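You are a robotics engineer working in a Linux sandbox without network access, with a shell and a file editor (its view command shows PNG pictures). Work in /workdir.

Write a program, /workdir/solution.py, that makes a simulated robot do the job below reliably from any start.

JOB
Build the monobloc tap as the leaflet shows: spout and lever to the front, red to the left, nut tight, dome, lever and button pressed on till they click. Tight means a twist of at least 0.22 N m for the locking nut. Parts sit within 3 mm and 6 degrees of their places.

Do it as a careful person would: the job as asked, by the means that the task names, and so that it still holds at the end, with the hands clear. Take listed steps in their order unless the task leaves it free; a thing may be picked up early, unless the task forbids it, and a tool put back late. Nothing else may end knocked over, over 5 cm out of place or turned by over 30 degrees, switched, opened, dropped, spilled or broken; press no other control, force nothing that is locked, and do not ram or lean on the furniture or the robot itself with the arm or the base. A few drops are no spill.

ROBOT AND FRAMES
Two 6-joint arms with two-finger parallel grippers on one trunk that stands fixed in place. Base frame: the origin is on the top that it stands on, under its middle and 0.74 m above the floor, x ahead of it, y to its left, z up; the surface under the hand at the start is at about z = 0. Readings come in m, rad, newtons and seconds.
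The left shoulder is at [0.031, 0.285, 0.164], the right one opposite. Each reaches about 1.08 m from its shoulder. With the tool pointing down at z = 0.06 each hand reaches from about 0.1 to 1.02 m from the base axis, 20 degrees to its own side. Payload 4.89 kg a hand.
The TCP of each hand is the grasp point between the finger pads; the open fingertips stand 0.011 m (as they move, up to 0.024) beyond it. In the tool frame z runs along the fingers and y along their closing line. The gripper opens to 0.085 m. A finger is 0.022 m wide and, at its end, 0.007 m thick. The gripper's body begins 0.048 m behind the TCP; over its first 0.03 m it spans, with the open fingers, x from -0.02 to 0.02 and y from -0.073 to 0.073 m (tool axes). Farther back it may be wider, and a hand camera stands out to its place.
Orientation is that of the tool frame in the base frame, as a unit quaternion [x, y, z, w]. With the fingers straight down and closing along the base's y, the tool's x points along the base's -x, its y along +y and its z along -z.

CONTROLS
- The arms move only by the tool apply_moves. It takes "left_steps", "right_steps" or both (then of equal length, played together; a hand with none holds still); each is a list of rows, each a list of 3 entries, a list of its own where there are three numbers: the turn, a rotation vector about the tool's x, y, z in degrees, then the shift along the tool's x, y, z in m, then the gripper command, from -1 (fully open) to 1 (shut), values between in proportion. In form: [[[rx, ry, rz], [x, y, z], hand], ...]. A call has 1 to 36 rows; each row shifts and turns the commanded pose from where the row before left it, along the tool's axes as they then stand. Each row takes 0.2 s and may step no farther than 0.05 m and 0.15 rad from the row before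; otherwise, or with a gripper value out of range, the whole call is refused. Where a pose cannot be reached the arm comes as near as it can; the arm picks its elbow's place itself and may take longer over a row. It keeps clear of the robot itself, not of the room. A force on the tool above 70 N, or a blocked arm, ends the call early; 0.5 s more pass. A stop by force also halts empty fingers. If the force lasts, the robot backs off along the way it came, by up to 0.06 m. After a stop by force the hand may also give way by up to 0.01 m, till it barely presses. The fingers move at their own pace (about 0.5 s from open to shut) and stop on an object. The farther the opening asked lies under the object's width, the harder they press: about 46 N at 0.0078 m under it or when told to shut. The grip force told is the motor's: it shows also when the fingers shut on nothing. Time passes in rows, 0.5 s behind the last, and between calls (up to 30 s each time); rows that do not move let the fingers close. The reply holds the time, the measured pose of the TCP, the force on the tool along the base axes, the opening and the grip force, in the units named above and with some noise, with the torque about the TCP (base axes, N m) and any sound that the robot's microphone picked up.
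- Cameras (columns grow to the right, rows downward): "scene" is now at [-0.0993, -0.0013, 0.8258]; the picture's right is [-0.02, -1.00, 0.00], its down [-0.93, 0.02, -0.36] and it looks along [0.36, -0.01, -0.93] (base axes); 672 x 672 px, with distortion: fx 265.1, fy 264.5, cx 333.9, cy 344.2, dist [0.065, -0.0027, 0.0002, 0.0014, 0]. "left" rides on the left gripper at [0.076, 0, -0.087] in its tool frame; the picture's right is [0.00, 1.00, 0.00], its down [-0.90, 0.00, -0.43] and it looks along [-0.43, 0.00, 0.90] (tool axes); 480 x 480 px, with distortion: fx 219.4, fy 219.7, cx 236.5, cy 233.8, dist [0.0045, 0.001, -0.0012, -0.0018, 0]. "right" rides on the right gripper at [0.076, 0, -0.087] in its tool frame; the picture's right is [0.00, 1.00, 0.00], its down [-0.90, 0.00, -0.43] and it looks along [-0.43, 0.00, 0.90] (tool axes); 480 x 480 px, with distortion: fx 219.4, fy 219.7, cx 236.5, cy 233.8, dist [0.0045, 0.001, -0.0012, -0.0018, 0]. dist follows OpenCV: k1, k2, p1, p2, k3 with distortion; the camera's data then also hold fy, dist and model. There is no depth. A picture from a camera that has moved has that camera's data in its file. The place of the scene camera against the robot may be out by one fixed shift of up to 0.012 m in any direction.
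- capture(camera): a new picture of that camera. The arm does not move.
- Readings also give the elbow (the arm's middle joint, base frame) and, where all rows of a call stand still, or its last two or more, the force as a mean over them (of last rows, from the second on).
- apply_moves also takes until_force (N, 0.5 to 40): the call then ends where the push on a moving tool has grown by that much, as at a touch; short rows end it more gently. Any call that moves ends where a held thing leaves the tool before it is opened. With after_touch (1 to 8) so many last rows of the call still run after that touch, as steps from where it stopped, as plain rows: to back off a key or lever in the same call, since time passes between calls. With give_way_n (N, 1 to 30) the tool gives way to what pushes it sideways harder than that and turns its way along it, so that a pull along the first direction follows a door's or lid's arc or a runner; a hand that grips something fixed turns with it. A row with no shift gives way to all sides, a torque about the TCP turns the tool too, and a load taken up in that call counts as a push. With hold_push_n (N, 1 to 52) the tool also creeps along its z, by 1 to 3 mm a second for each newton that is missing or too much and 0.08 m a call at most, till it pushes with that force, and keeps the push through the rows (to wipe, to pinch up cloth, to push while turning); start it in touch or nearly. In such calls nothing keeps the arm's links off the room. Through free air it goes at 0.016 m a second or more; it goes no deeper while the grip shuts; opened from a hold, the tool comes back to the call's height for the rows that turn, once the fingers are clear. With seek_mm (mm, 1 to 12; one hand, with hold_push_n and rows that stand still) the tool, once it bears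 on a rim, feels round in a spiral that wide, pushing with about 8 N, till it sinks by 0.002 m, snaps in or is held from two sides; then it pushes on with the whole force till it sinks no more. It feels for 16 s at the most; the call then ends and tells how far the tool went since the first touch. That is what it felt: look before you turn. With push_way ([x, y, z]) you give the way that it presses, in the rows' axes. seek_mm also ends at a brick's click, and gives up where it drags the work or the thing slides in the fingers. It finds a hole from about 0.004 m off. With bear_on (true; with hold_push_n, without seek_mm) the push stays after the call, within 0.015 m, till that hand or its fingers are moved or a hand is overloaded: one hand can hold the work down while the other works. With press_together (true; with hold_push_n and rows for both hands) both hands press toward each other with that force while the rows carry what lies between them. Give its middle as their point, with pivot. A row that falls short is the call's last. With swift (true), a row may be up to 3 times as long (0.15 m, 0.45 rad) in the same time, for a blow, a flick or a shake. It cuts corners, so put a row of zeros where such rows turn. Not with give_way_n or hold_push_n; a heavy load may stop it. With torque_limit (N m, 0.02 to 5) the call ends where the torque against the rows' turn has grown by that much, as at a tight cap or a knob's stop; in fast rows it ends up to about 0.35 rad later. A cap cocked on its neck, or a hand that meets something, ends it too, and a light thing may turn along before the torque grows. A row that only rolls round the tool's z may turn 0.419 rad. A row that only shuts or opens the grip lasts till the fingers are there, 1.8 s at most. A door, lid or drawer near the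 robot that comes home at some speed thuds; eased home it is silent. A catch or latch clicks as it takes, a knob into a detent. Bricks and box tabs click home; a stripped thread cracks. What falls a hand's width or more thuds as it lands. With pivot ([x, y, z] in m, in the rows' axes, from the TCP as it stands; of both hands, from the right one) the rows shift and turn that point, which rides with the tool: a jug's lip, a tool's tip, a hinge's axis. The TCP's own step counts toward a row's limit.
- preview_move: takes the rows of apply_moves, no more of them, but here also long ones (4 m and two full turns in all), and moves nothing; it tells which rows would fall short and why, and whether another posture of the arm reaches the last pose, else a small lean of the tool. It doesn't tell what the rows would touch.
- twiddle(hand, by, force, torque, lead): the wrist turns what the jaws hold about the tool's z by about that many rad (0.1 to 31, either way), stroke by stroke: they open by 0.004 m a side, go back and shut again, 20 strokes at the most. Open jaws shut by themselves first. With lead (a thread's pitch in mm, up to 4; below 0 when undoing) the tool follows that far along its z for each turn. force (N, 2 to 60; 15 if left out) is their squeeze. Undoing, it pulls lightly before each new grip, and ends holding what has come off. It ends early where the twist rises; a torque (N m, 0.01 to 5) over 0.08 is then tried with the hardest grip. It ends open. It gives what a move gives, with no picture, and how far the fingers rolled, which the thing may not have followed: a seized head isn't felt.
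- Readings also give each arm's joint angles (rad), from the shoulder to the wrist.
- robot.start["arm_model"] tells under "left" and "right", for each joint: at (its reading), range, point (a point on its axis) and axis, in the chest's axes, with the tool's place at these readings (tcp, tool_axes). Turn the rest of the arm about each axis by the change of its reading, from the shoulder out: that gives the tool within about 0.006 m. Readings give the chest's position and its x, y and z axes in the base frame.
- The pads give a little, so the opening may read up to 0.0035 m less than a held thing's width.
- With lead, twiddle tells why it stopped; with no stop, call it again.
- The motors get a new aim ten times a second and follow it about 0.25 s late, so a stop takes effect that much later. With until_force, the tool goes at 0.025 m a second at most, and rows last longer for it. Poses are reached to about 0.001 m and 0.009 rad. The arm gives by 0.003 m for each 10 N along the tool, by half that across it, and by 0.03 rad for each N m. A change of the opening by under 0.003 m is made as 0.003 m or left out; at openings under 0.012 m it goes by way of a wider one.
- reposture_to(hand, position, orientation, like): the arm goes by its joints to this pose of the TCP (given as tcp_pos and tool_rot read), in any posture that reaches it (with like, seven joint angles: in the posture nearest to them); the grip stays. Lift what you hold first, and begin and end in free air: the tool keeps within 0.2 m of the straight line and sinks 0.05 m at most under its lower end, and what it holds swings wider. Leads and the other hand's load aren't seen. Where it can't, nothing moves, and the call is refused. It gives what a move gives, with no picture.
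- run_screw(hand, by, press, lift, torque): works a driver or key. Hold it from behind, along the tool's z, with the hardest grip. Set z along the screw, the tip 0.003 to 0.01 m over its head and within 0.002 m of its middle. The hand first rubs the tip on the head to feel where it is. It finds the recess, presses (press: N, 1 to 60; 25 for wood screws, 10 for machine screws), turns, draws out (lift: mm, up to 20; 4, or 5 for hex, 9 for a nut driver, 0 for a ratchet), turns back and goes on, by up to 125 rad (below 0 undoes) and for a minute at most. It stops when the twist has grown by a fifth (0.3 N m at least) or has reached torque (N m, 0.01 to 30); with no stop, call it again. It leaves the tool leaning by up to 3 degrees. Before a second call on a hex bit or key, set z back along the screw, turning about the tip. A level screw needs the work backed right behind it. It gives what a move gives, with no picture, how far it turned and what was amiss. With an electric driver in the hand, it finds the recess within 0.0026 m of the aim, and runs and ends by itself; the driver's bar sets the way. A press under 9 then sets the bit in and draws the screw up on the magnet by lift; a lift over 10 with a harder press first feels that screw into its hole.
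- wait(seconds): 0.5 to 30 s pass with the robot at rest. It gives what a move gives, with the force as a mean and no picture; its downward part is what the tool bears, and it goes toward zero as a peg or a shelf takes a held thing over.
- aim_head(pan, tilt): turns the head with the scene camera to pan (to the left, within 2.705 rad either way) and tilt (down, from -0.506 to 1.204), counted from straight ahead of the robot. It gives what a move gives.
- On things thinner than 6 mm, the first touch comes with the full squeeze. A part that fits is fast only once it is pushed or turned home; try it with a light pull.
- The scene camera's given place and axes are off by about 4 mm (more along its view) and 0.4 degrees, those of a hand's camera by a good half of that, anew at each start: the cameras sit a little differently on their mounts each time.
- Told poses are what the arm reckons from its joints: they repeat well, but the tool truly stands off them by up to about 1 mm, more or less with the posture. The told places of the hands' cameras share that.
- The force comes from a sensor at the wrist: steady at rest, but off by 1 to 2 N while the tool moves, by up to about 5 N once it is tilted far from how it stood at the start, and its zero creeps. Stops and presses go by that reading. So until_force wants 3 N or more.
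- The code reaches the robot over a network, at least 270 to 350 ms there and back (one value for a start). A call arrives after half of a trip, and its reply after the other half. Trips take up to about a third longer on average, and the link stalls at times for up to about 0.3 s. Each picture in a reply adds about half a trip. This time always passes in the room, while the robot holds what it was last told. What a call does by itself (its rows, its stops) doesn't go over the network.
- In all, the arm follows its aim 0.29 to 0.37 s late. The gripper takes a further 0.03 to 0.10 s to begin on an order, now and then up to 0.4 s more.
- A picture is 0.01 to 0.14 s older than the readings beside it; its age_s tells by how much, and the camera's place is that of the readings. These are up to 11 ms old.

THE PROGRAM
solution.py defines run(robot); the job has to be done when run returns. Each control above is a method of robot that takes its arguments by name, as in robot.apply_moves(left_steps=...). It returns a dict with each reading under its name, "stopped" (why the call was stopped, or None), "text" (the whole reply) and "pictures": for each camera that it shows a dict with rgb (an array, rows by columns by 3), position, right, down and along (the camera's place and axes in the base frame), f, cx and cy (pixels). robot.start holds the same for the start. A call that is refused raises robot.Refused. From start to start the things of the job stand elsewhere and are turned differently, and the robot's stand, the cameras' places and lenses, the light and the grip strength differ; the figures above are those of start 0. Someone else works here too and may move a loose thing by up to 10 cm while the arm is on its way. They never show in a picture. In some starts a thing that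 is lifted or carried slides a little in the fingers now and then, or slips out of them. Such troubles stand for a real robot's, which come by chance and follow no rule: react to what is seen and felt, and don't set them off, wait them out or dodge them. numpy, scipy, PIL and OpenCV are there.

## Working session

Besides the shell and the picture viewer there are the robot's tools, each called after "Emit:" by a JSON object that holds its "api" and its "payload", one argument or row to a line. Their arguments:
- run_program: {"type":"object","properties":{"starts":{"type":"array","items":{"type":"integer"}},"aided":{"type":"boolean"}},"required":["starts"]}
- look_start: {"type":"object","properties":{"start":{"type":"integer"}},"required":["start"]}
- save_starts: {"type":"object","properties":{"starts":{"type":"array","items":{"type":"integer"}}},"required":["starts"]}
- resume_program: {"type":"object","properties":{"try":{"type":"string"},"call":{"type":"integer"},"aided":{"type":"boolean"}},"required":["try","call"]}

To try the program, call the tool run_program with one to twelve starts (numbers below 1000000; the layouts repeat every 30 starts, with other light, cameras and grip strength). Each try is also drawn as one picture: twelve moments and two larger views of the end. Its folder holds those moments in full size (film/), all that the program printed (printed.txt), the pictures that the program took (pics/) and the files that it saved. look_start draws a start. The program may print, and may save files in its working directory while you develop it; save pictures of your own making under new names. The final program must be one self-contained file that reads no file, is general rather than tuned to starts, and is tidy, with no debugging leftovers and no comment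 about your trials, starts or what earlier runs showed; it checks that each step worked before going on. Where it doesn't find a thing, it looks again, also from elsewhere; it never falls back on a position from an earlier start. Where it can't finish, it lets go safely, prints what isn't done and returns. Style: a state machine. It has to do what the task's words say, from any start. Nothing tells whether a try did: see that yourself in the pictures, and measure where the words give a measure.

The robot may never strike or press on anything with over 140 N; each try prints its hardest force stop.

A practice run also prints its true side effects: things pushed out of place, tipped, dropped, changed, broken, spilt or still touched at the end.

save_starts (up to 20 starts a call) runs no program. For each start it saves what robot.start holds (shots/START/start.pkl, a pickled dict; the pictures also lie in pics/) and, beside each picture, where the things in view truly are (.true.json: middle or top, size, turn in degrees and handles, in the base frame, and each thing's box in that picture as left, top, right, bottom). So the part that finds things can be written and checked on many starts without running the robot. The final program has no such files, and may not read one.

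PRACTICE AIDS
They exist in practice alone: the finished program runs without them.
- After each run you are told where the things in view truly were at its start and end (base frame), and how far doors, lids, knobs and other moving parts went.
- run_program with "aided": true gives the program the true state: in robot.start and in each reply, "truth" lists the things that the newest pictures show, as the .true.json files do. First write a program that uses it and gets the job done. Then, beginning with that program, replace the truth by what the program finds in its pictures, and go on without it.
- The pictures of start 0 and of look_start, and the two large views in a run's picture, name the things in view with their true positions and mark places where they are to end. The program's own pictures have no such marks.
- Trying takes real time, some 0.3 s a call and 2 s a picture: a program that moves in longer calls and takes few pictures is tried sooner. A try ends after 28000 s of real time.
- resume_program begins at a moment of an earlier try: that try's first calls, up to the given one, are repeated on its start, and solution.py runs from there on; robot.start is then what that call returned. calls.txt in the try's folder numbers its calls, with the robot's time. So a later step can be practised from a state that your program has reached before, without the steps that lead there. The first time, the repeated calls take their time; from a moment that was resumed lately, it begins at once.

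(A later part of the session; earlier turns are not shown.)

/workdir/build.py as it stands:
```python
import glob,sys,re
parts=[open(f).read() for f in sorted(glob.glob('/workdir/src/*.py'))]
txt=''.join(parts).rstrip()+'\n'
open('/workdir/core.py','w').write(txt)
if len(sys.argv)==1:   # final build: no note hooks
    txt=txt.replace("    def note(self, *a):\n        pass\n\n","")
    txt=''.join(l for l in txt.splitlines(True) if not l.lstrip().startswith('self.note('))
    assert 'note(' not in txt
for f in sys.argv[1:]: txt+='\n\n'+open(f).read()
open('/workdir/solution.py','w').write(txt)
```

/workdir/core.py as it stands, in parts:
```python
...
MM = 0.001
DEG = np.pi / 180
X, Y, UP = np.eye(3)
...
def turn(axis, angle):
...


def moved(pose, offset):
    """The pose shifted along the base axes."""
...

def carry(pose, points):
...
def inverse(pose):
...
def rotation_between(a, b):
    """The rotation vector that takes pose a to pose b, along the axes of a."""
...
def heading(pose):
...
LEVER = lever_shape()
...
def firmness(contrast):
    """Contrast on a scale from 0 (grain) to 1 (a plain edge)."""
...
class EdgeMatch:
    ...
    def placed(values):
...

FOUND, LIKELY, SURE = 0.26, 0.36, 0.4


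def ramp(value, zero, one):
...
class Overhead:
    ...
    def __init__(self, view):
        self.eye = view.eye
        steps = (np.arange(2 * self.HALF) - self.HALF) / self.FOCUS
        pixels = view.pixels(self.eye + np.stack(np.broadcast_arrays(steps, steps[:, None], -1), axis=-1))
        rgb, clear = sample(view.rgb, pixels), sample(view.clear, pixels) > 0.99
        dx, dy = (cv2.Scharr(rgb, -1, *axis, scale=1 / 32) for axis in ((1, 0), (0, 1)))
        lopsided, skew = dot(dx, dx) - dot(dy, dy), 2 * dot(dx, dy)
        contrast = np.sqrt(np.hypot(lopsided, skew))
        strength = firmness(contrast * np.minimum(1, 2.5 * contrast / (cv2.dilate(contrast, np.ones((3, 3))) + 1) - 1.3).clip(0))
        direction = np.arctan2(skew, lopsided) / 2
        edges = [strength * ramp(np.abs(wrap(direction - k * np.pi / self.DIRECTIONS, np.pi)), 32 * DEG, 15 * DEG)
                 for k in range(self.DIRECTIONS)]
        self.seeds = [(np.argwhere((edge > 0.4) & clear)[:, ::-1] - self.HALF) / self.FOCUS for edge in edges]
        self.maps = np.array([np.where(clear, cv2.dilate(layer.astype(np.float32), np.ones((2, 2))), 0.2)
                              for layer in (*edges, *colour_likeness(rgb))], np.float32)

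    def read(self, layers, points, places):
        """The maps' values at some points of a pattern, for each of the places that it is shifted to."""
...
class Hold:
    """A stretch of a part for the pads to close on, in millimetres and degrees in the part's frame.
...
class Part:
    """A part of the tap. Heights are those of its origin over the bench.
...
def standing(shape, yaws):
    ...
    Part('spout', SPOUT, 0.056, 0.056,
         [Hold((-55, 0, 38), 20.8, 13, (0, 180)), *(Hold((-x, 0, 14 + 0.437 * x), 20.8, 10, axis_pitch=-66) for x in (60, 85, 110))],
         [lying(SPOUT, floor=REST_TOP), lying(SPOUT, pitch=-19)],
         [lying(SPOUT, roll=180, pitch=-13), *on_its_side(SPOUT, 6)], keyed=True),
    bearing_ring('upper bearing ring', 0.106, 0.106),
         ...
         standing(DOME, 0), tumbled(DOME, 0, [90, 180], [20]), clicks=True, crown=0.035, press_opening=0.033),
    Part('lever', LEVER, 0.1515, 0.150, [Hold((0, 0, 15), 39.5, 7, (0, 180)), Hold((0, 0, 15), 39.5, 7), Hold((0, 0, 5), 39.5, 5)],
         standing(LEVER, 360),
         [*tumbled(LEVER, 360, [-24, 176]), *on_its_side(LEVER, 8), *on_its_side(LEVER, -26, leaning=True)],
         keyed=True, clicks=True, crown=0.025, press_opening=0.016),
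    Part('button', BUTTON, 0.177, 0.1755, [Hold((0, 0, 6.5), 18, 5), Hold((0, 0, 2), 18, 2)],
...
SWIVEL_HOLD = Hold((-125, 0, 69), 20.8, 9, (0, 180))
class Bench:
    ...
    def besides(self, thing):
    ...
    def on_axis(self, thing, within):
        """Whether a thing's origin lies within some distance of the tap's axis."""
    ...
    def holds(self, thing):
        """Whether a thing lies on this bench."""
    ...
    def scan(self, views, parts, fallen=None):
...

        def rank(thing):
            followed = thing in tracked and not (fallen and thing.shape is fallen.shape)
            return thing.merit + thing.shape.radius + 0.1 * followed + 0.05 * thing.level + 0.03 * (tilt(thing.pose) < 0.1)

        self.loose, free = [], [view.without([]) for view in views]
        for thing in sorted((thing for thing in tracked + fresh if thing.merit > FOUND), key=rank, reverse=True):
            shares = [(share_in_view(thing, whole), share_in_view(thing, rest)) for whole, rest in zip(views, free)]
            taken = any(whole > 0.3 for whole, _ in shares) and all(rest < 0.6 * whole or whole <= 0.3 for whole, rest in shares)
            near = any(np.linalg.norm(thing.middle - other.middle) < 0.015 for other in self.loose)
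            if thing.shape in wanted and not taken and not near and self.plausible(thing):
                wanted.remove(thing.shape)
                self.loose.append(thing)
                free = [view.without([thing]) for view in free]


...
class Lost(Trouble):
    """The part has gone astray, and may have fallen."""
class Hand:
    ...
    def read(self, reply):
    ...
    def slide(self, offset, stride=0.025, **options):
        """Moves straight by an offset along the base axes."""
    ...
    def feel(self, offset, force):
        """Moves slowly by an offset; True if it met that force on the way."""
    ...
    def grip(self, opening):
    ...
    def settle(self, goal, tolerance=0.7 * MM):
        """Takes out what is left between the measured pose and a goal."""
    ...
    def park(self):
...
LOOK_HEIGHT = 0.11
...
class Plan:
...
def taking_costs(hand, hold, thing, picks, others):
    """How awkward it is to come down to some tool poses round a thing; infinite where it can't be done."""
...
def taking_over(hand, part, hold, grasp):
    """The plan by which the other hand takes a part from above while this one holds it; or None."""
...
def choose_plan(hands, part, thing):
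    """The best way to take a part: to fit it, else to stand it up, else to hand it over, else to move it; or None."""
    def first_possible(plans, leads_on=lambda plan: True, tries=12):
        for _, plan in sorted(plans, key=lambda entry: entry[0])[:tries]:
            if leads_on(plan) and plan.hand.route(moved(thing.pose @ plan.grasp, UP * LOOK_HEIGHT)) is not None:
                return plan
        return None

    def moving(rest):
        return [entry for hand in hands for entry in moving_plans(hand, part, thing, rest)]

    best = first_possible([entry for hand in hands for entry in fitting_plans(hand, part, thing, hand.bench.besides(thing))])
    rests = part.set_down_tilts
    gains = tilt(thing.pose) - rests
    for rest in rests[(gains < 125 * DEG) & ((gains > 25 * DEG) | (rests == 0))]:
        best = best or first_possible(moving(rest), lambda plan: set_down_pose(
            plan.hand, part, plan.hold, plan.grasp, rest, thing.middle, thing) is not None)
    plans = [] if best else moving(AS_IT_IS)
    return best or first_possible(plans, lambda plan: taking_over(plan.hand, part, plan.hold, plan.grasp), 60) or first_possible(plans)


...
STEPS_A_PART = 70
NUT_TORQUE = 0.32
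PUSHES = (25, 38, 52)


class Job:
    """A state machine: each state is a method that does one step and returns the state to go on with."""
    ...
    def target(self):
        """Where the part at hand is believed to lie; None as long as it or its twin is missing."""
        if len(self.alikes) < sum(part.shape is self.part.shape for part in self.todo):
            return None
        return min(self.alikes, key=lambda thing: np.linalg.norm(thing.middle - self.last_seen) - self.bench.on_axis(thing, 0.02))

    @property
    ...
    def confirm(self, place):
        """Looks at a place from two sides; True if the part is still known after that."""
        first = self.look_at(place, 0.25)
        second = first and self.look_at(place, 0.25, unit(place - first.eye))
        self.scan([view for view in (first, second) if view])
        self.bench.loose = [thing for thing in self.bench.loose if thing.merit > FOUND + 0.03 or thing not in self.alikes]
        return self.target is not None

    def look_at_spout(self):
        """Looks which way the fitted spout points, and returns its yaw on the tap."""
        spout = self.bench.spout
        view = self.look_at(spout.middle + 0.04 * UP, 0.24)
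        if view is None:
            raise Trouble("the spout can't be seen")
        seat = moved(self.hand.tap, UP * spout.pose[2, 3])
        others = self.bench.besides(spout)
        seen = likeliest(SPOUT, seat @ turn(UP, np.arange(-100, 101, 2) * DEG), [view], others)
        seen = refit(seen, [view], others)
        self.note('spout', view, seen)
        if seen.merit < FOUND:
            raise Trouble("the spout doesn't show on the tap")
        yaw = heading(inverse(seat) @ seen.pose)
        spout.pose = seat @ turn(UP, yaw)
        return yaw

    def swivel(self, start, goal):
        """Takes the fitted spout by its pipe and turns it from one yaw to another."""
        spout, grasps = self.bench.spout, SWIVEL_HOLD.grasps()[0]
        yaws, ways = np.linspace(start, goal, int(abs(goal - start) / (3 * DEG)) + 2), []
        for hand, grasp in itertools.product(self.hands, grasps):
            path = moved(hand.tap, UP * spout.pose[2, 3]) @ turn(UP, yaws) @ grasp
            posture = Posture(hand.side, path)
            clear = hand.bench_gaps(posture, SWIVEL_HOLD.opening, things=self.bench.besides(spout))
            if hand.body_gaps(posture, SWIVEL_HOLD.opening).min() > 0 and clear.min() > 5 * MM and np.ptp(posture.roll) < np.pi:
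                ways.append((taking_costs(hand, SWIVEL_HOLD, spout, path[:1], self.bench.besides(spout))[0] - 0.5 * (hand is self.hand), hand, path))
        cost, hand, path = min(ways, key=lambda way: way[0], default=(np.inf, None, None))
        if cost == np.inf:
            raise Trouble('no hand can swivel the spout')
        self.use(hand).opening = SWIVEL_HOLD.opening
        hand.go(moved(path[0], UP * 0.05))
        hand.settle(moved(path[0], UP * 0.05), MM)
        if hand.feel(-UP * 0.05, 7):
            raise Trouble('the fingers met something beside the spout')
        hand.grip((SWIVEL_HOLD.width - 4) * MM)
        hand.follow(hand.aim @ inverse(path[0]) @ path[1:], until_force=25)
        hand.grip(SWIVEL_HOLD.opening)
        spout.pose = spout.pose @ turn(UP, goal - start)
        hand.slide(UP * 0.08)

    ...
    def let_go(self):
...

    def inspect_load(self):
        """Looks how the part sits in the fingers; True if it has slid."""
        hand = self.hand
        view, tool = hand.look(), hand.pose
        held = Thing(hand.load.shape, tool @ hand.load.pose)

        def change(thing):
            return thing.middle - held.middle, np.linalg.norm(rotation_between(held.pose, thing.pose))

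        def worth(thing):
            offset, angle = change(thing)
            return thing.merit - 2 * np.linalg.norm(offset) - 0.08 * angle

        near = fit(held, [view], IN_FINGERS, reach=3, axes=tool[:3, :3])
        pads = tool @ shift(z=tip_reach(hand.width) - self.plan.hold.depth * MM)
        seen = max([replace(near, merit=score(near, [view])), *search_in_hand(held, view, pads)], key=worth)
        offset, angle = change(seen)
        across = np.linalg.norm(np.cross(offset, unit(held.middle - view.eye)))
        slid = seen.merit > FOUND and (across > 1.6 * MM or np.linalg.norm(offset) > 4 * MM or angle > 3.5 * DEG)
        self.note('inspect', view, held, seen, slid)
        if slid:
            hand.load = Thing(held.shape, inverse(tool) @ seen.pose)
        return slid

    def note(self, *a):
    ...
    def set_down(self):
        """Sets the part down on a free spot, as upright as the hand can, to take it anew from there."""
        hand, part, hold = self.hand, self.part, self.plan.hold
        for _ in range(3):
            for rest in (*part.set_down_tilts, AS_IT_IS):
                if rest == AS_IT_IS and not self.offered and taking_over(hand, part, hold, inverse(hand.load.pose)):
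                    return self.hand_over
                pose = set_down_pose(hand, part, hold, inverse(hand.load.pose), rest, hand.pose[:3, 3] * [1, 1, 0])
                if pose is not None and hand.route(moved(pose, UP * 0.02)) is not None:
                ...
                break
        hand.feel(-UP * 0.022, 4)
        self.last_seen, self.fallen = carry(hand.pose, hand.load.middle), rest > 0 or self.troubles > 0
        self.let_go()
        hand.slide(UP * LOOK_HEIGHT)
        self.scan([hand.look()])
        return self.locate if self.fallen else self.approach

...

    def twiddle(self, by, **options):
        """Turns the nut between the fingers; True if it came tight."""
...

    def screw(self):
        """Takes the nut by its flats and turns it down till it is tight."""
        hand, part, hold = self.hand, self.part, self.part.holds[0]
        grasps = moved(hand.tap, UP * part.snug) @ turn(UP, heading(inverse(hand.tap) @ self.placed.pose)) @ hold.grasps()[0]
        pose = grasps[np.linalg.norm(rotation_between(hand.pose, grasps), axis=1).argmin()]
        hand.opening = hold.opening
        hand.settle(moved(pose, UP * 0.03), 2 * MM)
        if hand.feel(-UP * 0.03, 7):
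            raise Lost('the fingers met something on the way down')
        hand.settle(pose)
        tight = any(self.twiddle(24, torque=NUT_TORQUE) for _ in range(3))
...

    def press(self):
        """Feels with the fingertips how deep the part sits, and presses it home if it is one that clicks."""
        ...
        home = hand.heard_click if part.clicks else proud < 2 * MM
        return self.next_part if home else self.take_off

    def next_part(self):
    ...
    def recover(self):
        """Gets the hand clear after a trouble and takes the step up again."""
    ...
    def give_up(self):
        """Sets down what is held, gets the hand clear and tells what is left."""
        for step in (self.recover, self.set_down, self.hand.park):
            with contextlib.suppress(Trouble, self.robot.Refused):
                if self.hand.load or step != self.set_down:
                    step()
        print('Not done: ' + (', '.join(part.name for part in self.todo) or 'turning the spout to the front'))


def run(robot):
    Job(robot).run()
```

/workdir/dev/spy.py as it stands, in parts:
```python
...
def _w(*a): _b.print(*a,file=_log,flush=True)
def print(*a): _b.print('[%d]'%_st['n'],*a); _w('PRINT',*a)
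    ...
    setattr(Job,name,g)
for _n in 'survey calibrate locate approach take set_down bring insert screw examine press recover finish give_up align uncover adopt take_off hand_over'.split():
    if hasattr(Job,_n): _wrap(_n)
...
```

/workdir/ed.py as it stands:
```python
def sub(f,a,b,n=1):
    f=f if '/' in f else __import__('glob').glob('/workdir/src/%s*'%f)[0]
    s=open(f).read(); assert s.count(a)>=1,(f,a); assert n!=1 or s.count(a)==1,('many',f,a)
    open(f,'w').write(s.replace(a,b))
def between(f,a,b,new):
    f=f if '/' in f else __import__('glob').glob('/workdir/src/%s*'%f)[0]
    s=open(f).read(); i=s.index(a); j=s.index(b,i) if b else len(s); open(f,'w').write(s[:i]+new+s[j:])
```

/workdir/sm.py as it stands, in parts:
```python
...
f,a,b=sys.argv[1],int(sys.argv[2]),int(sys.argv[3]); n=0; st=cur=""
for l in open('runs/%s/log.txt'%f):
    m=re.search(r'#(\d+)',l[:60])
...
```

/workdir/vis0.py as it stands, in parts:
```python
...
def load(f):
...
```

```bash
cd /workdir && for f in runs/02[3-9]*/log.txt runs/030*/log.txt; do awk -v f=$f '/^== /{cur=$3} /^EXAMINE/&&cur=="upper"{print f,$0}' $f; done | sed 's/runs\///;s/\/log.txt//' | awk '{m=$0; sub(/.* m/,"",m); print substr(m,1,4),$0}' | sort -n | head -8 | cut -c1-220; grep -h "hold_push_n': 52\|hold_push_n': 38" runs/030*/log.txt runs/027*/log.txt| cut -c1-160
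```

```text
0.25 028_start21 EXAMINE pic108 ring(281.4 -34.5 109.4 y-0.2 t0.1 m0.25) 0.1054 TRUE(280 -35 52 y21 t0) TRUE(280 -35 60 y-46 t0)
0.25 028_start21 EXAMINE pic115 ring(281.5 -34.8 109.4 y0.1 t0.1 m0.25) 0.1054 TRUE(280 -35 52 y21 t0) TRUE(280 -35 60 y-46 t0)
0.27 028_start21 EXAMINE pic122 ring(281.2 -34.2 109.4 y0.2 t0.1 m0.27) 0.1054 TRUE(280 -35 52 y21 t0) TRUE(280 -35 60 y-46 t0)
0.29 028_start17 EXAMINE pic182 ring(382.8 -36.4 109.2 y0.2 t0.2 m0.29) 0.1052 TRUE(380 -35 60 y39 t0) TRUE(380 -35 52 y114 t0)
0.39 030_start116 EXAMINE pic42 ring(329.9 -83.5 109.9 y4.4 t0.2 m0.39) 0.1059 TRUE(330 -85 110 y24 t1) TRUE(330 -85 52 y-77 t0)
0.44 029_start16 EXAMINE pic110 ring(329.6 -85.1 111.0 y-7.2 t0.2 m0.44) 0.1070 TRUE(330 -85 52 y-150 t0) TRUE(330 -85 110 y56 t1)
0.46 024_start19 EXAMINE pic44 ring(379.2 -35.0 109.4 y-49.7 t0.2 m0.46) 0.1054 TRUE(380 -35 110 y175 t1) TRUE(380 -35 52 y69 t0)
0.46 029_start21 EXAMINE pic87 ring(280.6 -35.1 110.7 y0.1 t0.1 m0.46) 0.1067 TRUE(280 -35 52 y15 t0) TRUE(280 -35 110 y-44 t1)
  #229 t623  r8 {'hold_push_n': 38} -> 380.8 -135.1 200.3 F[-6.3, -1.0, 35.8] T[0.0, 0.38, 0.01] w14.3 snap 
  #209 t568  r8 {'hold_push_n': 38} -> 380.3 -34.5 199.9 F[-7.5, -6.2, 38.7] T[-0.14, 0.29, -0.02] w14.4 snap 
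  #253 t662  r8 {'hold_push_n': 38} -> 380.0 -36.2 199.6 F[-7.1, -5.6, 38.6] T[-0.26, 0.33, -0.02] w14.4 snap 
  #284 t721  r8 {'hold_push_n': 38} -> 279.7 -35.0 200.4 F[-6.8, -5.1, 38.4] T[-0.16, 0.16, -0.02] w14.4 snap 
  #329 t808  r8 {'hold_push_n': 38} -> 280.1 -35.4 208.4 F[-6.2, -7.3, 38.1] T[-0.16, 0.27, 0.02] w0.0 snap 
  #218 t554  r8 {'hold_push_n': 38} -> 280.3 -85.2 200.3 F[-7.7, -6.4, 39.0] T[-0.21, 0.23, 0.05] w16.5 snap 
  #254 t705  l8 {'hold_push_n': 38} -> 380.3 -135.4 200.2 F[-5.3, 6.3, 38.9] T[0.41, 0.21, 0.01] w16.4 snap 
  #237 t644  r8 {'hold_push_n': 38} -> 380.7 -36.2 200.5 F[-6.6, -6.1, 38.7] T[-0.11, 0.3, 0.0] w14.4 snap 
  #227 t617  r8 {'hold_push_n': 38} -> 381.0 -135.5 200.7 F[-4.1, -4.5, 38.7] T[-0.06, 0.29, -0.01] w16.8 snap 
  #533 t1292  r8 {'hold_push_n': 38} -> 380.7 -33.8 200.0 F[-7.1, -4.6, 37.1] T[-0.25, 0.28, 0.0] w13.2 snap 
  #801 t1948  l8 {'hold_push_n': 38} -> 380.4 -36.4 200.8 F[-3.1, 6.8, 36.9] T[-0.29, 0.36, 0.04] w14.3 snap 
  #499 t1201  r8 {'hold_push_n': 38} -> 280.1 -36.1 200.2 F[-6.9, -8.1, 36.2] T[-0.54, 0.17, 0.0] w14.4 snap 
```

```bash
cd /workdir && python3 - <<'E'
from ed import *
# 1 size-dependent turn threshold
sub('60',"""        slid = seen.merit > FOUND and (across > 1.6 * MM or np.linalg.norm(offset) > 4 * MM or angle > 3.5 * DEG)
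""","""        turned = angle > 3.5 * DEG and angle * held.shape.radius > 1.2 * MM
        slid = seen.merit > FOUND and (turned or across > 1.6 * MM or np.linalg.norm(offset) > 4 * MM)
""")
# 2 thresholds
sub('35',"FOUND, LIKELY, SURE = 0.26, 0.36, 0.4\n","# Merits that a thing has to reach for ever firmer belief in it.\nFOUND, CONFIRMED, SHOWN, LIKELY, SURE = 0.26, 0.29, 0.32, 0.36, 0.4\n")
sub('60',"thing.merit > FOUND + 0.03 or","thing.merit > CONFIRMED or")
sub('60',"""        if seen.merit < FOUND:
            raise Lost("it doesn't show on the tap")""","""        if seen.merit < SHOWN:
            raise Lost("it doesn't show on the tap")""")
# 3 nut
between('60',"    def twiddle(self, by, **options):","    def press(self):",'''    def screw(self):
        """Turns the nut down till it is tight."""
        return self.press if self.turn_nut(24, runs=3, torque=NUT_TORQUE) else self.unscrew

    def unscrew(self):
        """Turns a nut that hasn't run home back off its thread."""
        self.turn_nut(-24, runs=2)
        return self.take_off

''')
sub('60',"        return self.next_part if home else self.take_off\n","        return self.next_part if home else self.unscrew if part.screws else self.take_off\n")
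sub('60',"    def inspect_load(self):",'''    def lower(self, depth):
        """Lowers the held part till it touches, lets it go and lifts the hand."""
        self.hand.feel(-UP * depth, 4)
        self.last_seen = carry(self.hand.pose, self.hand.load.middle)
        self.let_go()
        self.hand.slide(UP * LOOK_HEIGHT)

    def turn_nut(self, by, runs, **options):
        """Takes the nut by its flats and turns it in some runs, till the wrist tells of an end; True if it came tight."""
        hand, part, hold = self.hand, self.part, self.part.holds[0]
        grasps = moved(hand.tap, UP * part.snug) @ turn(UP, heading(inverse(hand.tap) @ self.placed.pose)) @ hold.grasps()[0]
        pose = grasps[np.linalg.norm(rotation_between(hand.pose, grasps), axis=1).argmin()]
        hand.opening = hold.opening
        hand.settle(moved(pose, UP * 0.03), 2 * MM)
        if hand.feel(-UP * 0.03, 7):
            raise Lost('the fingers met something on the way down')
        hand.settle(pose)
        for _ in range(runs):
            hand.read(self.robot.twiddle(hand=hand.name, by=by, force=25, lead=np.copysign(NUT_PITCH_MM, by), **options))
            self.note('twiddled', hand.stop)
            if hand.stop:
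                break
        tight, hand.aim = 'torque asked' in hand.stop, hand.pose
        hand.grip(hold.opening)
        hand.slide(UP * 0.035)
        return tight

    def inspect_load(self):''')
sub('60',"NUT_TORQUE = 0.32\n","NUT_TORQUE = 0.32\nNUT_PITCH_MM = 1.5\n")
# 4 lower / give_up
sub('60',"""        hand.feel(-UP * 0.022, 4)
        self.last_seen, self.fallen = carry(hand.pose, hand.load.middle), rest > 0 or self.troubles > 0
        self.let_go()
        hand.slide(UP * LOOK_HEIGHT)
        self.scan""","""        self.lower(0.022)
        self.fallen = rest > 0 or self.troubles > 0
        self.scan""")
between('60',"        for step in (self.recover, self.set_down, self.hand.park):","        print('Not done: '",'''        with contextlib.suppress(Trouble, self.robot.Refused):
            if self.recover() == self.set_down:
                self.set_down()
        with contextlib.suppress(Trouble, self.robot.Refused):
            if self.hand.load:
                self.lower(self.hand.pose[2, 3])
            self.hand.park()
''')
# 5 long lines
sub('60',"""        return min(self.alikes, key=lambda thing: np.linalg.norm(thing.middle - self.last_seen) - self.bench.on_axis(thing, 0.02))
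""","""        on_tap = [thing for thing in self.alikes if self.bench.on_axis(thing, 0.02)]
        return min(on_tap or self.alikes, key=lambda thing: np.linalg.norm(thing.middle - self.last_seen))
""")
sub('60',"""        spout, grasps = self.bench.spout, SWIVEL_HOLD.grasps()[0]
        yaws, ways = np.linspace(start, goal, int(abs(goal - start) / (3 * DEG)) + 2), []
""","""        spout, grasps = self.bench.spout, SWIVEL_HOLD.grasps()[0]
        yaws = np.linspace(start, goal, int(abs(goal - start) / (3 * DEG)) + 2)
        others, ways = self.bench.besides(spout), []
""")
sub('60',"things=self.bench.besides(spout))","things=others)")
sub('60',"""                ways.append((taking_costs(hand, SWIVEL_HOLD, spout, path[:1], self.bench.besides(spout))[0] - 0.5 * (hand is self.hand), hand, path))
""","""                cost = taking_costs(hand, SWIVEL_HOLD, spout, path[:1], others)[0] - 0.5 * (hand is self.hand)
                ways.append((cost, hand, path))
""")
sub('55',"""    return best or first_possible(plans, lambda plan: taking_over(plan.hand, part, plan.hold, plan.grasp), 60) or first_possible(plans)
""","""    best = best or first_possible(plans, lambda plan: taking_over(plan.hand, part, plan.hold, plan.grasp), 60)
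    return best or first_possible(plans)
""")
sub('40',"""         [Hold((-55, 0, 38), 20.8, 13, (0, 180)), *(Hold((-x, 0, 14 + 0.437 * x), 20.8, 10, axis_pitch=-66) for x in (60, 85, 110))],
""","""         [Hold((-55, 0, 38), 20.8, 13, (0, 180)),
          *(Hold((-x, 0, 14 + 0.437 * x), 20.8, 10, axis_pitch=-66) for x in (60, 85, 110))],
""")
sub('40',"""    Part('lever', LEVER, 0.1515, 0.150, [Hold((0, 0, 15), 39.5, 7, (0, 180)), Hold((0, 0, 15), 39.5, 7), Hold((0, 0, 5), 39.5, 5)],
         standing(LEVER, 360),
""","""    Part('lever', LEVER, 0.1515, 0.150,
         [Hold((0, 0, 15), 39.5, 7, (0, 180)), Hold((0, 0, 15), 39.5, 7), Hold((0, 0, 5), 39.5, 5)],
         standing(LEVER, 360),
""")
sub('40',"""            taken = any(whole > 0.3 for whole, _ in shares) and all(rest < 0.6 * whole or whole <= 0.3 for whole, rest in shares)
""","""            covered = [rest < 0.6 * whole for whole, rest in shares if whole > 0.3]
            taken = bool(covered) and all(covered)
""")
sub('35',"""        strength = firmness(contrast * np.minimum(1, 2.5 * contrast / (cv2.dilate(contrast, np.ones((3, 3))) + 1) - 1.3).clip(0))
""","""        crest = ramp(contrast / (cv2.dilate(contrast, np.ones((3, 3))) + 1), 0.52, 0.92)
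        strength = firmness(contrast * crest)
""")
E
cat > dev/nut.py <<'E'
# practice only: the nut is once counted as not home
_press=Job.press; _once=[]
def _pr(self):
    s=_press(self)
    if self.part.screws and not _once:
        _once.append(1); _w('FORCED unscrew'); return self.unscrew
    return s
Job.press=_pr
E
sed -i "s/take_off hand_over'/take_off hand_over unscrew'/" dev/spy.py
python3 build.py dev/spy.py dev/nut.py && ./py -c "import core" && grep -h "twiddle" -A0 runs/01[0-4]*/printed.txt 2>/dev/null | cut -c1-300 | head; awk 'length>125{print FILENAME": "FNR": "length}' src/*.py
```

```text
src/15_models.py: 31: 128
src/30_view.py: 9: 126
src/60_job.py: 80: 126
src/60_job.py: 136: 128
```

```bash
cd /workdir && cat runs/*/log.txt | grep "^TWIDDLED" | sed 's/TRUE.*//' | sort | uniq -c; python3 - <<'E'
from ed import *
sub('60',"""            if hand.stop:
                break
        tight, hand.aim = 'torque asked' in hand.stop, hand.pose
""","""            tight = 'torque asked' in hand.stop
            if tight or (by < 0 and hand.stop):
                break
        hand.aim = hand.pose
""")
sub('60','''"""Takes the nut by its flats and turns it in some runs, till the wrist tells of an end; True if it came tight."""''','''"""Takes the nut by its flats and turns it in some runs, till it is tight or off; True if it came tight."""''')
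E
python3 build.py dev/spy.py dev/nut.py && ./py -c "import core"
```

```text
     39 TWIDDLED  
      1 TWIDDLED 0.1255 0.1207 18.5000 
      1 TWIDDLED 0.1255 0.1212 0.1570 
      1 TWIDDLED 0.1256 0.1213 0.2970 
      1 TWIDDLED 0.1256 0.1213 18.5000 
      1 TWIDDLED 0.1570 
      1 TWIDDLED 0.3320 
      1 TWIDDLED 18.5000 
     39 TWIDDLED the twist at the wrist rose to the torque asked for 
```

Emit:
{"api": "run_program", "payload": {
  "starts": [120,121],
  "aided": true
}}

```text
start 120: the program ran to its end; ended at 1051 s after 367 calls; force stops 0; side effects: none; picture: runs/031_start120/film.png
truly, at the start (base frame, m): chrome base ring middle [0.322, 0.32, 0.005], turned 58.0 degrees; bearing ring middle [0.137, 0.09, 0.004], turned 45.0 degrees; bearing ring middle [0.164, 0.187, 0.004], turned -154.0 degrees; swivel spout middle [0.33, -0.342, 0.056], turned -90.0 degrees; tap cartridge middle [0.208, -0.151, 0.033], turned 4.0 degrees; locking nut middle [0.337, 0.074, 0.013], turned -61.0 degrees; chrome dome middle [0.494, 0.193, 0.018], turned -175.0 degrees; tap lever middle [0.457, -0.457, 0.018], turned -66.0 degrees; leaflet middle [0.599, -0.102, 0.133], turned -82.0 degrees; mixer tap carton middle [0.655, -0.565, 0.035], turned -93.0 degrees; spout rest middle [0.329, -0.342, 0.031], turned -90.0 degrees
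truly, at the end (base frame, m): chrome base ring middle [0.38, -0.135, 0.043], turned 8.0 degrees; bearing ring middle [0.38, -0.135, 0.111], turned 40.0 degrees; bearing ring middle [0.38, -0.135, 0.052], turned -159.0 degrees; swivel spout middle [0.313, -0.097, 0.102], turned -119.0 degrees; tap cartridge middle [0.38, -0.135, 0.133], turned -90.0 degrees; locking nut middle [0.38, -0.135, 0.134], turned 35.0 degrees; chrome dome middle [0.38, -0.135, 0.132], turned 157.0 degrees; tap lever middle [0.344, -0.134, 0.168], turned -91.0 degrees; red and blue button middle [0.174, -0.374, 0.005], turned -59.0 degrees; spout rest middle [0.329, -0.343, 0.031], turned -90.0 degrees; mixer tap carton middle [0.655, -0.565, 0.035], turned -93.0 degrees
[191] locking nut: it sits wrongly and is taken off again
[278] button: no hand can take it where it lies
[299] button: no hand can take it where it lies
[310] button: no hand can take it where it lies
[321] button: no hand can take it where it lies
[332] button: no hand can take it where it lies
[343] button: no hand can take it where it lies
[354] button: no hand can take it where it lies
[365] button: no hand can take it where it lies
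[367] Not done: button

start 121: the program ran to its end; ended at 958 s after 301 calls; force stops 0; side effects: none; picture: runs/031_start121/film.png
truly, at the start (base frame, m): chrome base ring middle [0.468, 0.045, 0.005], turned 41.0 degrees; bearing ring middle [0.215, -0.065, 0.004], turned 100.0 degrees; bearing ring middle [0.167, 0.246, 0.004], turned 146.0 degrees; swivel spout middle [0.393, -0.186, 0.056], turned -100.0 degrees; tap cartridge middle [0.492, 0.164, 0.033], turned 153.0 degrees; locking nut middle [0.325, 0.077, 0.013], turned -113.0 degrees; chrome dome middle [0.329, 0.334, 0.018], turned -108.0 degrees; tap lever middle [0.492, -0.375, 0.018], turned 53.0 degrees; red and blue button middle [0.274, -0.327, 0.005], turned -3.0 degrees; leaflet middle [0.642, -0.028, 0.133], turned -94.0 degrees; spout rest middle [0.392, -0.186, 0.031], turned -100.0 degrees
truly, at the end (base frame, m): chrome base ring middle [0.38, -0.035, 0.043], turned 7.0 degrees; bearing ring middle [0.38, -0.035, 0.052], turned 91.0 degrees; bearing ring middle [0.38, -0.035, 0.111], turned 142.0 degrees; swivel spout middle [0.303, -0.036, 0.102], turned -89.0 degrees; tap cartridge middle [0.38, -0.035, 0.133], turned -89.0 degrees; locking nut middle [0.38, -0.035, 0.134], turned 124.0 degrees; chrome dome middle [0.38, -0.035, 0.132], turned -150.0 degrees; tap lever middle [0.343, -0.036, 0.168], turned -88.0 degrees; red and blue button middle [0.38, -0.035, 0.181], turned -91.0 degrees
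[182] locking nut: it sits wrongly and is taken off again
[301] The tap is built.
```

```bash
cd /workdir; awk '/== approach button/{f=1} f' runs/031_start120/log.txt | cut -c1-260 | head -70; awk '/== unscrew/{f=1} f' runs/031_start120/log.txt | cut -c1-230 | head -24
```

```text
== approach button #274 cpu30
  #277 t891  r21  -> 180.8 -369.3 136.3 F[0.4, 0.3, 2.5] T[0.15, -0.07, -0.05] w31.9  
SCAN [pic57] [button(172.9 -376.1 4.5 y32.1 t0.0 m0.60)] 0.1000 TRUE(174 -374 5 y31 t0)
== approach button #278 cpu32
PRINT button: no hand can take it where it lies
== recover button #278 cpu33
  #279 t895  r5  -> 180.6 -370.1 240.6 F[-0.4, -0.2, 1.5] T[0.17, -0.13, -0.05] w31.9  
== locate button #279 cpu33
  #282 t898  r7  -> 236.3 -376.7 213.1 F[0.5, -0.4, 1.0] T[0.05, 0.1, 0.01] w85.1  
SCAN [pic58] [button(174.8 -374.6 4.5 y29.2 t0.0 m0.50)] 2.2000 TRUE(174 -374 5 y31 t0)
  #294 t912  r30  -> 250.9 -374.9 166.7 F[0.8, -0.7, 1.3] T[0.1, 0.14, 0.01] w85.1  
  #298 t915  r5  -> 268.4 -319.7 147.9 F[-0.3, -0.1, 2.1] T[0.09, -0.1, 0.01] w85.1  
SCAN [pic59 pic60] [button(174.1 -375.0 4.5 y30.5 t0.0 m0.59)] 3.6000 TRUE(174 -374 5 y31 t0)
== approach button #299 cpu39
PRINT button: no hand can take it where it lies
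== recover button #299 cpu44
  #300 t925  r4  -> 268.3 -319.8 240.5 F[0.3, -0.6, 1.6] T[0.16, 0.01, -0.04] w85.1  
== locate button #300 cpu44
  #301 t927  r5  -> 250.2 -375.5 253.2 F[0.4, -1.3, 0.1] T[0.21, 0.08, 0.0] w85.1  
SCAN [pic61] [button(173.5 -374.8 4.5 y31.4 t0.0 m0.57)] 2.1000 TRUE(174 -374 5 y31 t0)
  #305 t932  r2  -> 249.5 -374.8 167.4 F[0.3, -0.4, 1.4] T[0.07, 0.06, 0.02] w85.1  
  #309 t935  r5  -> 267.6 -320.7 147.8 F[0.3, -0.3, 1.4] T[0.09, 0.02, -0.03] w85.1  
SCAN [pic62 pic63] [button(173.8 -375.0 4.5 y30.0 t0.0 m0.62)] 3.6000 TRUE(174 -374 5 y31 t0)
== approach button #310 cpu50
PRINT button: no hand can take it where it lies
== recover button #310 cpu54
  #311 t946  r4  -> 267.1 -320.7 239.9 F[0.4, 0.0, 1.2] T[0.05, 0.04, -0.03] w85.1  
== locate button #311 cpu54
  #312 t948  r5  -> 249.5 -374.7 263.0 F[1.6, -0.6, 0.6] T[0.1, 0.25, 0.0] w85.1  
SCAN [pic64] [button(173.6 -374.7 4.5 y27.5 t0.0 m0.54)] 2.1000 TRUE(174 -374 5 y31 t0)
  #316 t952  r3  -> 249.2 -374.9 168.2 F[1.2, -0.5, 1.1] T[0.09, 0.17, 0.04] w85.1  
  #320 t956  r5  -> 267.7 -320.5 147.5 F[0.0, -0.5, 1.1] T[0.11, -0.02, -0.02] w85.1  
SCAN [pic65 pic66] [button(174.1 -375.0 4.5 y30.6 t0.0 m0.61)] 3.4000 TRUE(174 -374 5 y31 t0)
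== approach button #321 cpu60
PRINT button: no hand can take it where it lies
== recover button #321 cpu64
  #322 t966  r4  -> 267.2 -320.3 240.2 F[0.2, -0.5, 0.6] T[0.12, 0.01, -0.03] w85.1  
== locate button #322 cpu64
  #323 t968  r5  -> 249.7 -374.8 273.2 F[1.1, -0.6, 0.0] T[0.11, 0.17, 0.0] w85.1  
SCAN [pic67] [button(173.2 -374.8 4.5 y27.6 t0.0 m0.54)] 2.2000 TRUE(174 -374 5 y31 t0)
  #327 t973  r3  -> 249.7 -375.0 167.5 F[0.2, -0.6, 1.4] T[0.1, 0.04, 0.01] w85.1  
  #331 t976  r5  -> 266.8 -320.1 147.8 F[-0.6, -1.3, 1.8] T[0.23, -0.13, -0.03] w85.1  
SCAN [pic68 pic69] [button(173.9 -374.8 4.5 y30.0 t0.0 m0.60)] 3.5000 TRUE(174 -374 5 y31 t0)
== approach button #332 cpu71
PRINT button: no hand can take it where it lies
== recover button #332 cpu75
  #333 t986  r4  -> 266.5 -320.5 240.5 F[-0.3, -0.6, 0.6] T[0.13, -0.05, -0.03] w85.1  
== locate button #333 cpu75
  #334 t988  r5  -> 250.0 -375.1 283.5 F[0.9, -0.9, 0.6] T[0.13, 0.14, 0.0] w85.1  
SCAN [pic70] [button(172.9 -375.0 4.5 y26.3 t0.0 m0.55)] 2.2000 TRUE(174 -374 5 y31 t0)
  #338 t993  r3  -> 248.4 -374.9 167.0 F[0.8, -1.2, 0.8] T[0.19, 0.14, 0.02] w85.1  
  #342 t997  r5  -> 266.8 -321.1 147.6 F[-0.1, 0.0, 0.5] T[0.04, -0.04, -0.01] w85.1  
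SCAN [pic71 pic72] [button(174.2 -374.8 4.6 y29.5 t0.0 m0.60)] 3.6000 TRUE(174 -374 5 y31 t0)
== approach button #343 cpu81
PRINT button: no hand can take it where it lies
== recover button #343 cpu86
  #344 t1007  r4  -> 266.6 -321.2 240.3 F[0.6, -0.2, 0.6] T[0.06, 0.07, -0.03] w85.1  
== locate button #344 cpu86
  #345 t1009  r5  -> 249.9 -375.0 293.7 F[0.1, -0.4, 0.0] T[0.09, 0.02, 0.02] w85.1  
SCAN [pic73] [button(173.1 -374.9 4.5 y24.8 t0.0 m0.53)] 2.2000 TRUE(174 -374 5 y31 t0)
  #349 t1014  r3  -> 249.5 -375.1 167.3 F[0.3, 0.4, 0.2] T[-0.05, 0.05, 0.02] w85.1  
  #353 t1017  r5  -> 266.9 -320.9 148.0 F[-0.3, -0.5, 1.4] T[0.12, -0.09, -0.01] w85.1  
SCAN [pic74 pic75] [button(174.2 -375.0 4.6 y30.4 t0.0 m0.61)] 3.6000 TRUE(174 -374 5 y31 t0)
== approach button #354 cpu92
PRINT button: no hand can take it where it lies
== recover button #354 cpu96
  #355 t1028  r4  -> 266.4 -320.7 240.4 F[0.2, -0.3, 0.7] T[0.1, 0.02, -0.04] w85.1  
== locate button #355 cpu96
  #356 t1030  r5  -> 249.7 -374.8 303.1 F[0.8, -1.1, 1.3] T[0.18, 0.12, 0.01] w85.1  
SCAN [pic76] [button(173.0 -375.1 4.5 y27.0 t0.0 m0.55)] 2.3000 TRUE(174 -374 5 y31 t0)
== unscrew locking nut #185 cpu26
  #186 t513  l1  -> 380.3 -134.7 195.1 F[0.3, 0.6, -0.1] T[-0.1, 0.04, 0.01] w46.0  
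  #187 t516  l7 {'until_force': 7} -> 380.3 -134.7 165.3 F[-0.3, 0.4, 0.4] T[-0.06, -0.05, 0.0] w46.0  
  #188 t578 twiddle l0 {'by': -24, 'force': 25, 'lead': np.float64(-1.5)} -> 380.3 -134.7 168.5 F[-0.1, -0.4, -0.4] T[0.06, 0.0, -0.02] w48.1  
TWIDDLED  TRUE(380 -135 138 y25 t0)
  #189 t625 twiddle l0 {'by': -24, 'force': 25, 'lead': np.float64(-1.5)} -> 380.3 -134.0 175.7 F[0.5, -0.3, -1.0] T[0.02, 0.09, -0.01] w31.5  it has come off its thread and is still held
TWIDDLED it has come off its thread and is still held TRUE(380 -135 138 y25 t0)
  #190 t627  l2  -> 380.3 -134.0 175.6 F[-0.1, 0.0, -0.3] T[0.0, 0.01, -0.02] w46.0  
  #191 t628  l2  -> 379.9 -134.0 210.7 F[0.7, 0.1, 0.0] T[-0.02, 0.1, -0.03] w46.0  
== take_off locking nut #191 cpu26
PRINT locking nut: it sits wrongly and is taken off again
== approach locking nut #191 cpu26
  #192 t633  l18  -> 358.9 559.6 360.0 F[0.2, 0.2, -0.3] T[-0.04, 0.02, -0.01] w84.7  
  #193 t636  r10  -> 382.2 -133.7 275.9 F[0.4, -1.0, 0.8] T[0.17, 0.06, -0.01] w46.0  
SCAN [pic44] [lever(457.7 -456.4 18.0 y22.8 t0.0 m0.73) nut(380.0 -135.8 138.9 y13.1 t0.1 m0.49) dome(494.3 194.2 17.3 y8.7 t0.0 m0.48) button(174.8 -373.9 4.5 y33.3 t0.0 m0.45)] 0.0000 TRUE(380 -135 138 y167 t0)
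== approach locking nut #194 cpu27
  #195 t638  r3  -> 380.2 -135.9 275.6 F[0.4, 0.1, 0.6] T[-0.02, 0.07, 0.0] w46.0  
SCAN [pic45] [lever(457.7 -456.4 18.0 y22.8 t0.0 m0.73) nut(380.3 -135.7 138.9 y15.3 t0.2 m0.59) dome(494.3 194.2 17.3 y8.7 t0.0 m0.48) button(174.8 -373.9 4.5 y33.3 t0.0 m0.45)] 0.0000 TRUE(380 -135 138 y167 t0)
== take locking nut #196 cpu27
  #197 t640  r1  -> 380.3 -135.9 275.6 F[0.8, 0.2, 0.9] T[-0.03, 0.12, -0.02] w46.0  
  #198 t641  r1  -> 380.2 -135.9 275.5 F[0.7, -0.2, 0.5] T[0.04, 0.11, -0.01] w46.0  
  #199 t642  r1  -> 380.3 -135.9 275.5 F[0.4, -0.5, 1.3] T[0.09, 0.06, -0.01] w46.0  
  #200 t648  r22 {'until_force': 7} -> 380.3 -136.0 165.0 F[-0.3, -0.8, 0.9] T[0.11, -0.04, 0.01] w46.0  
TAKE nut(380.3 -135.7 138.9 y15.3 t0.2 m0.59) nut(381.0 -135.2 138.9 y16.5 t0.2 m0.40) pic46 TRUE(380 -135 138 y167 t0)
```

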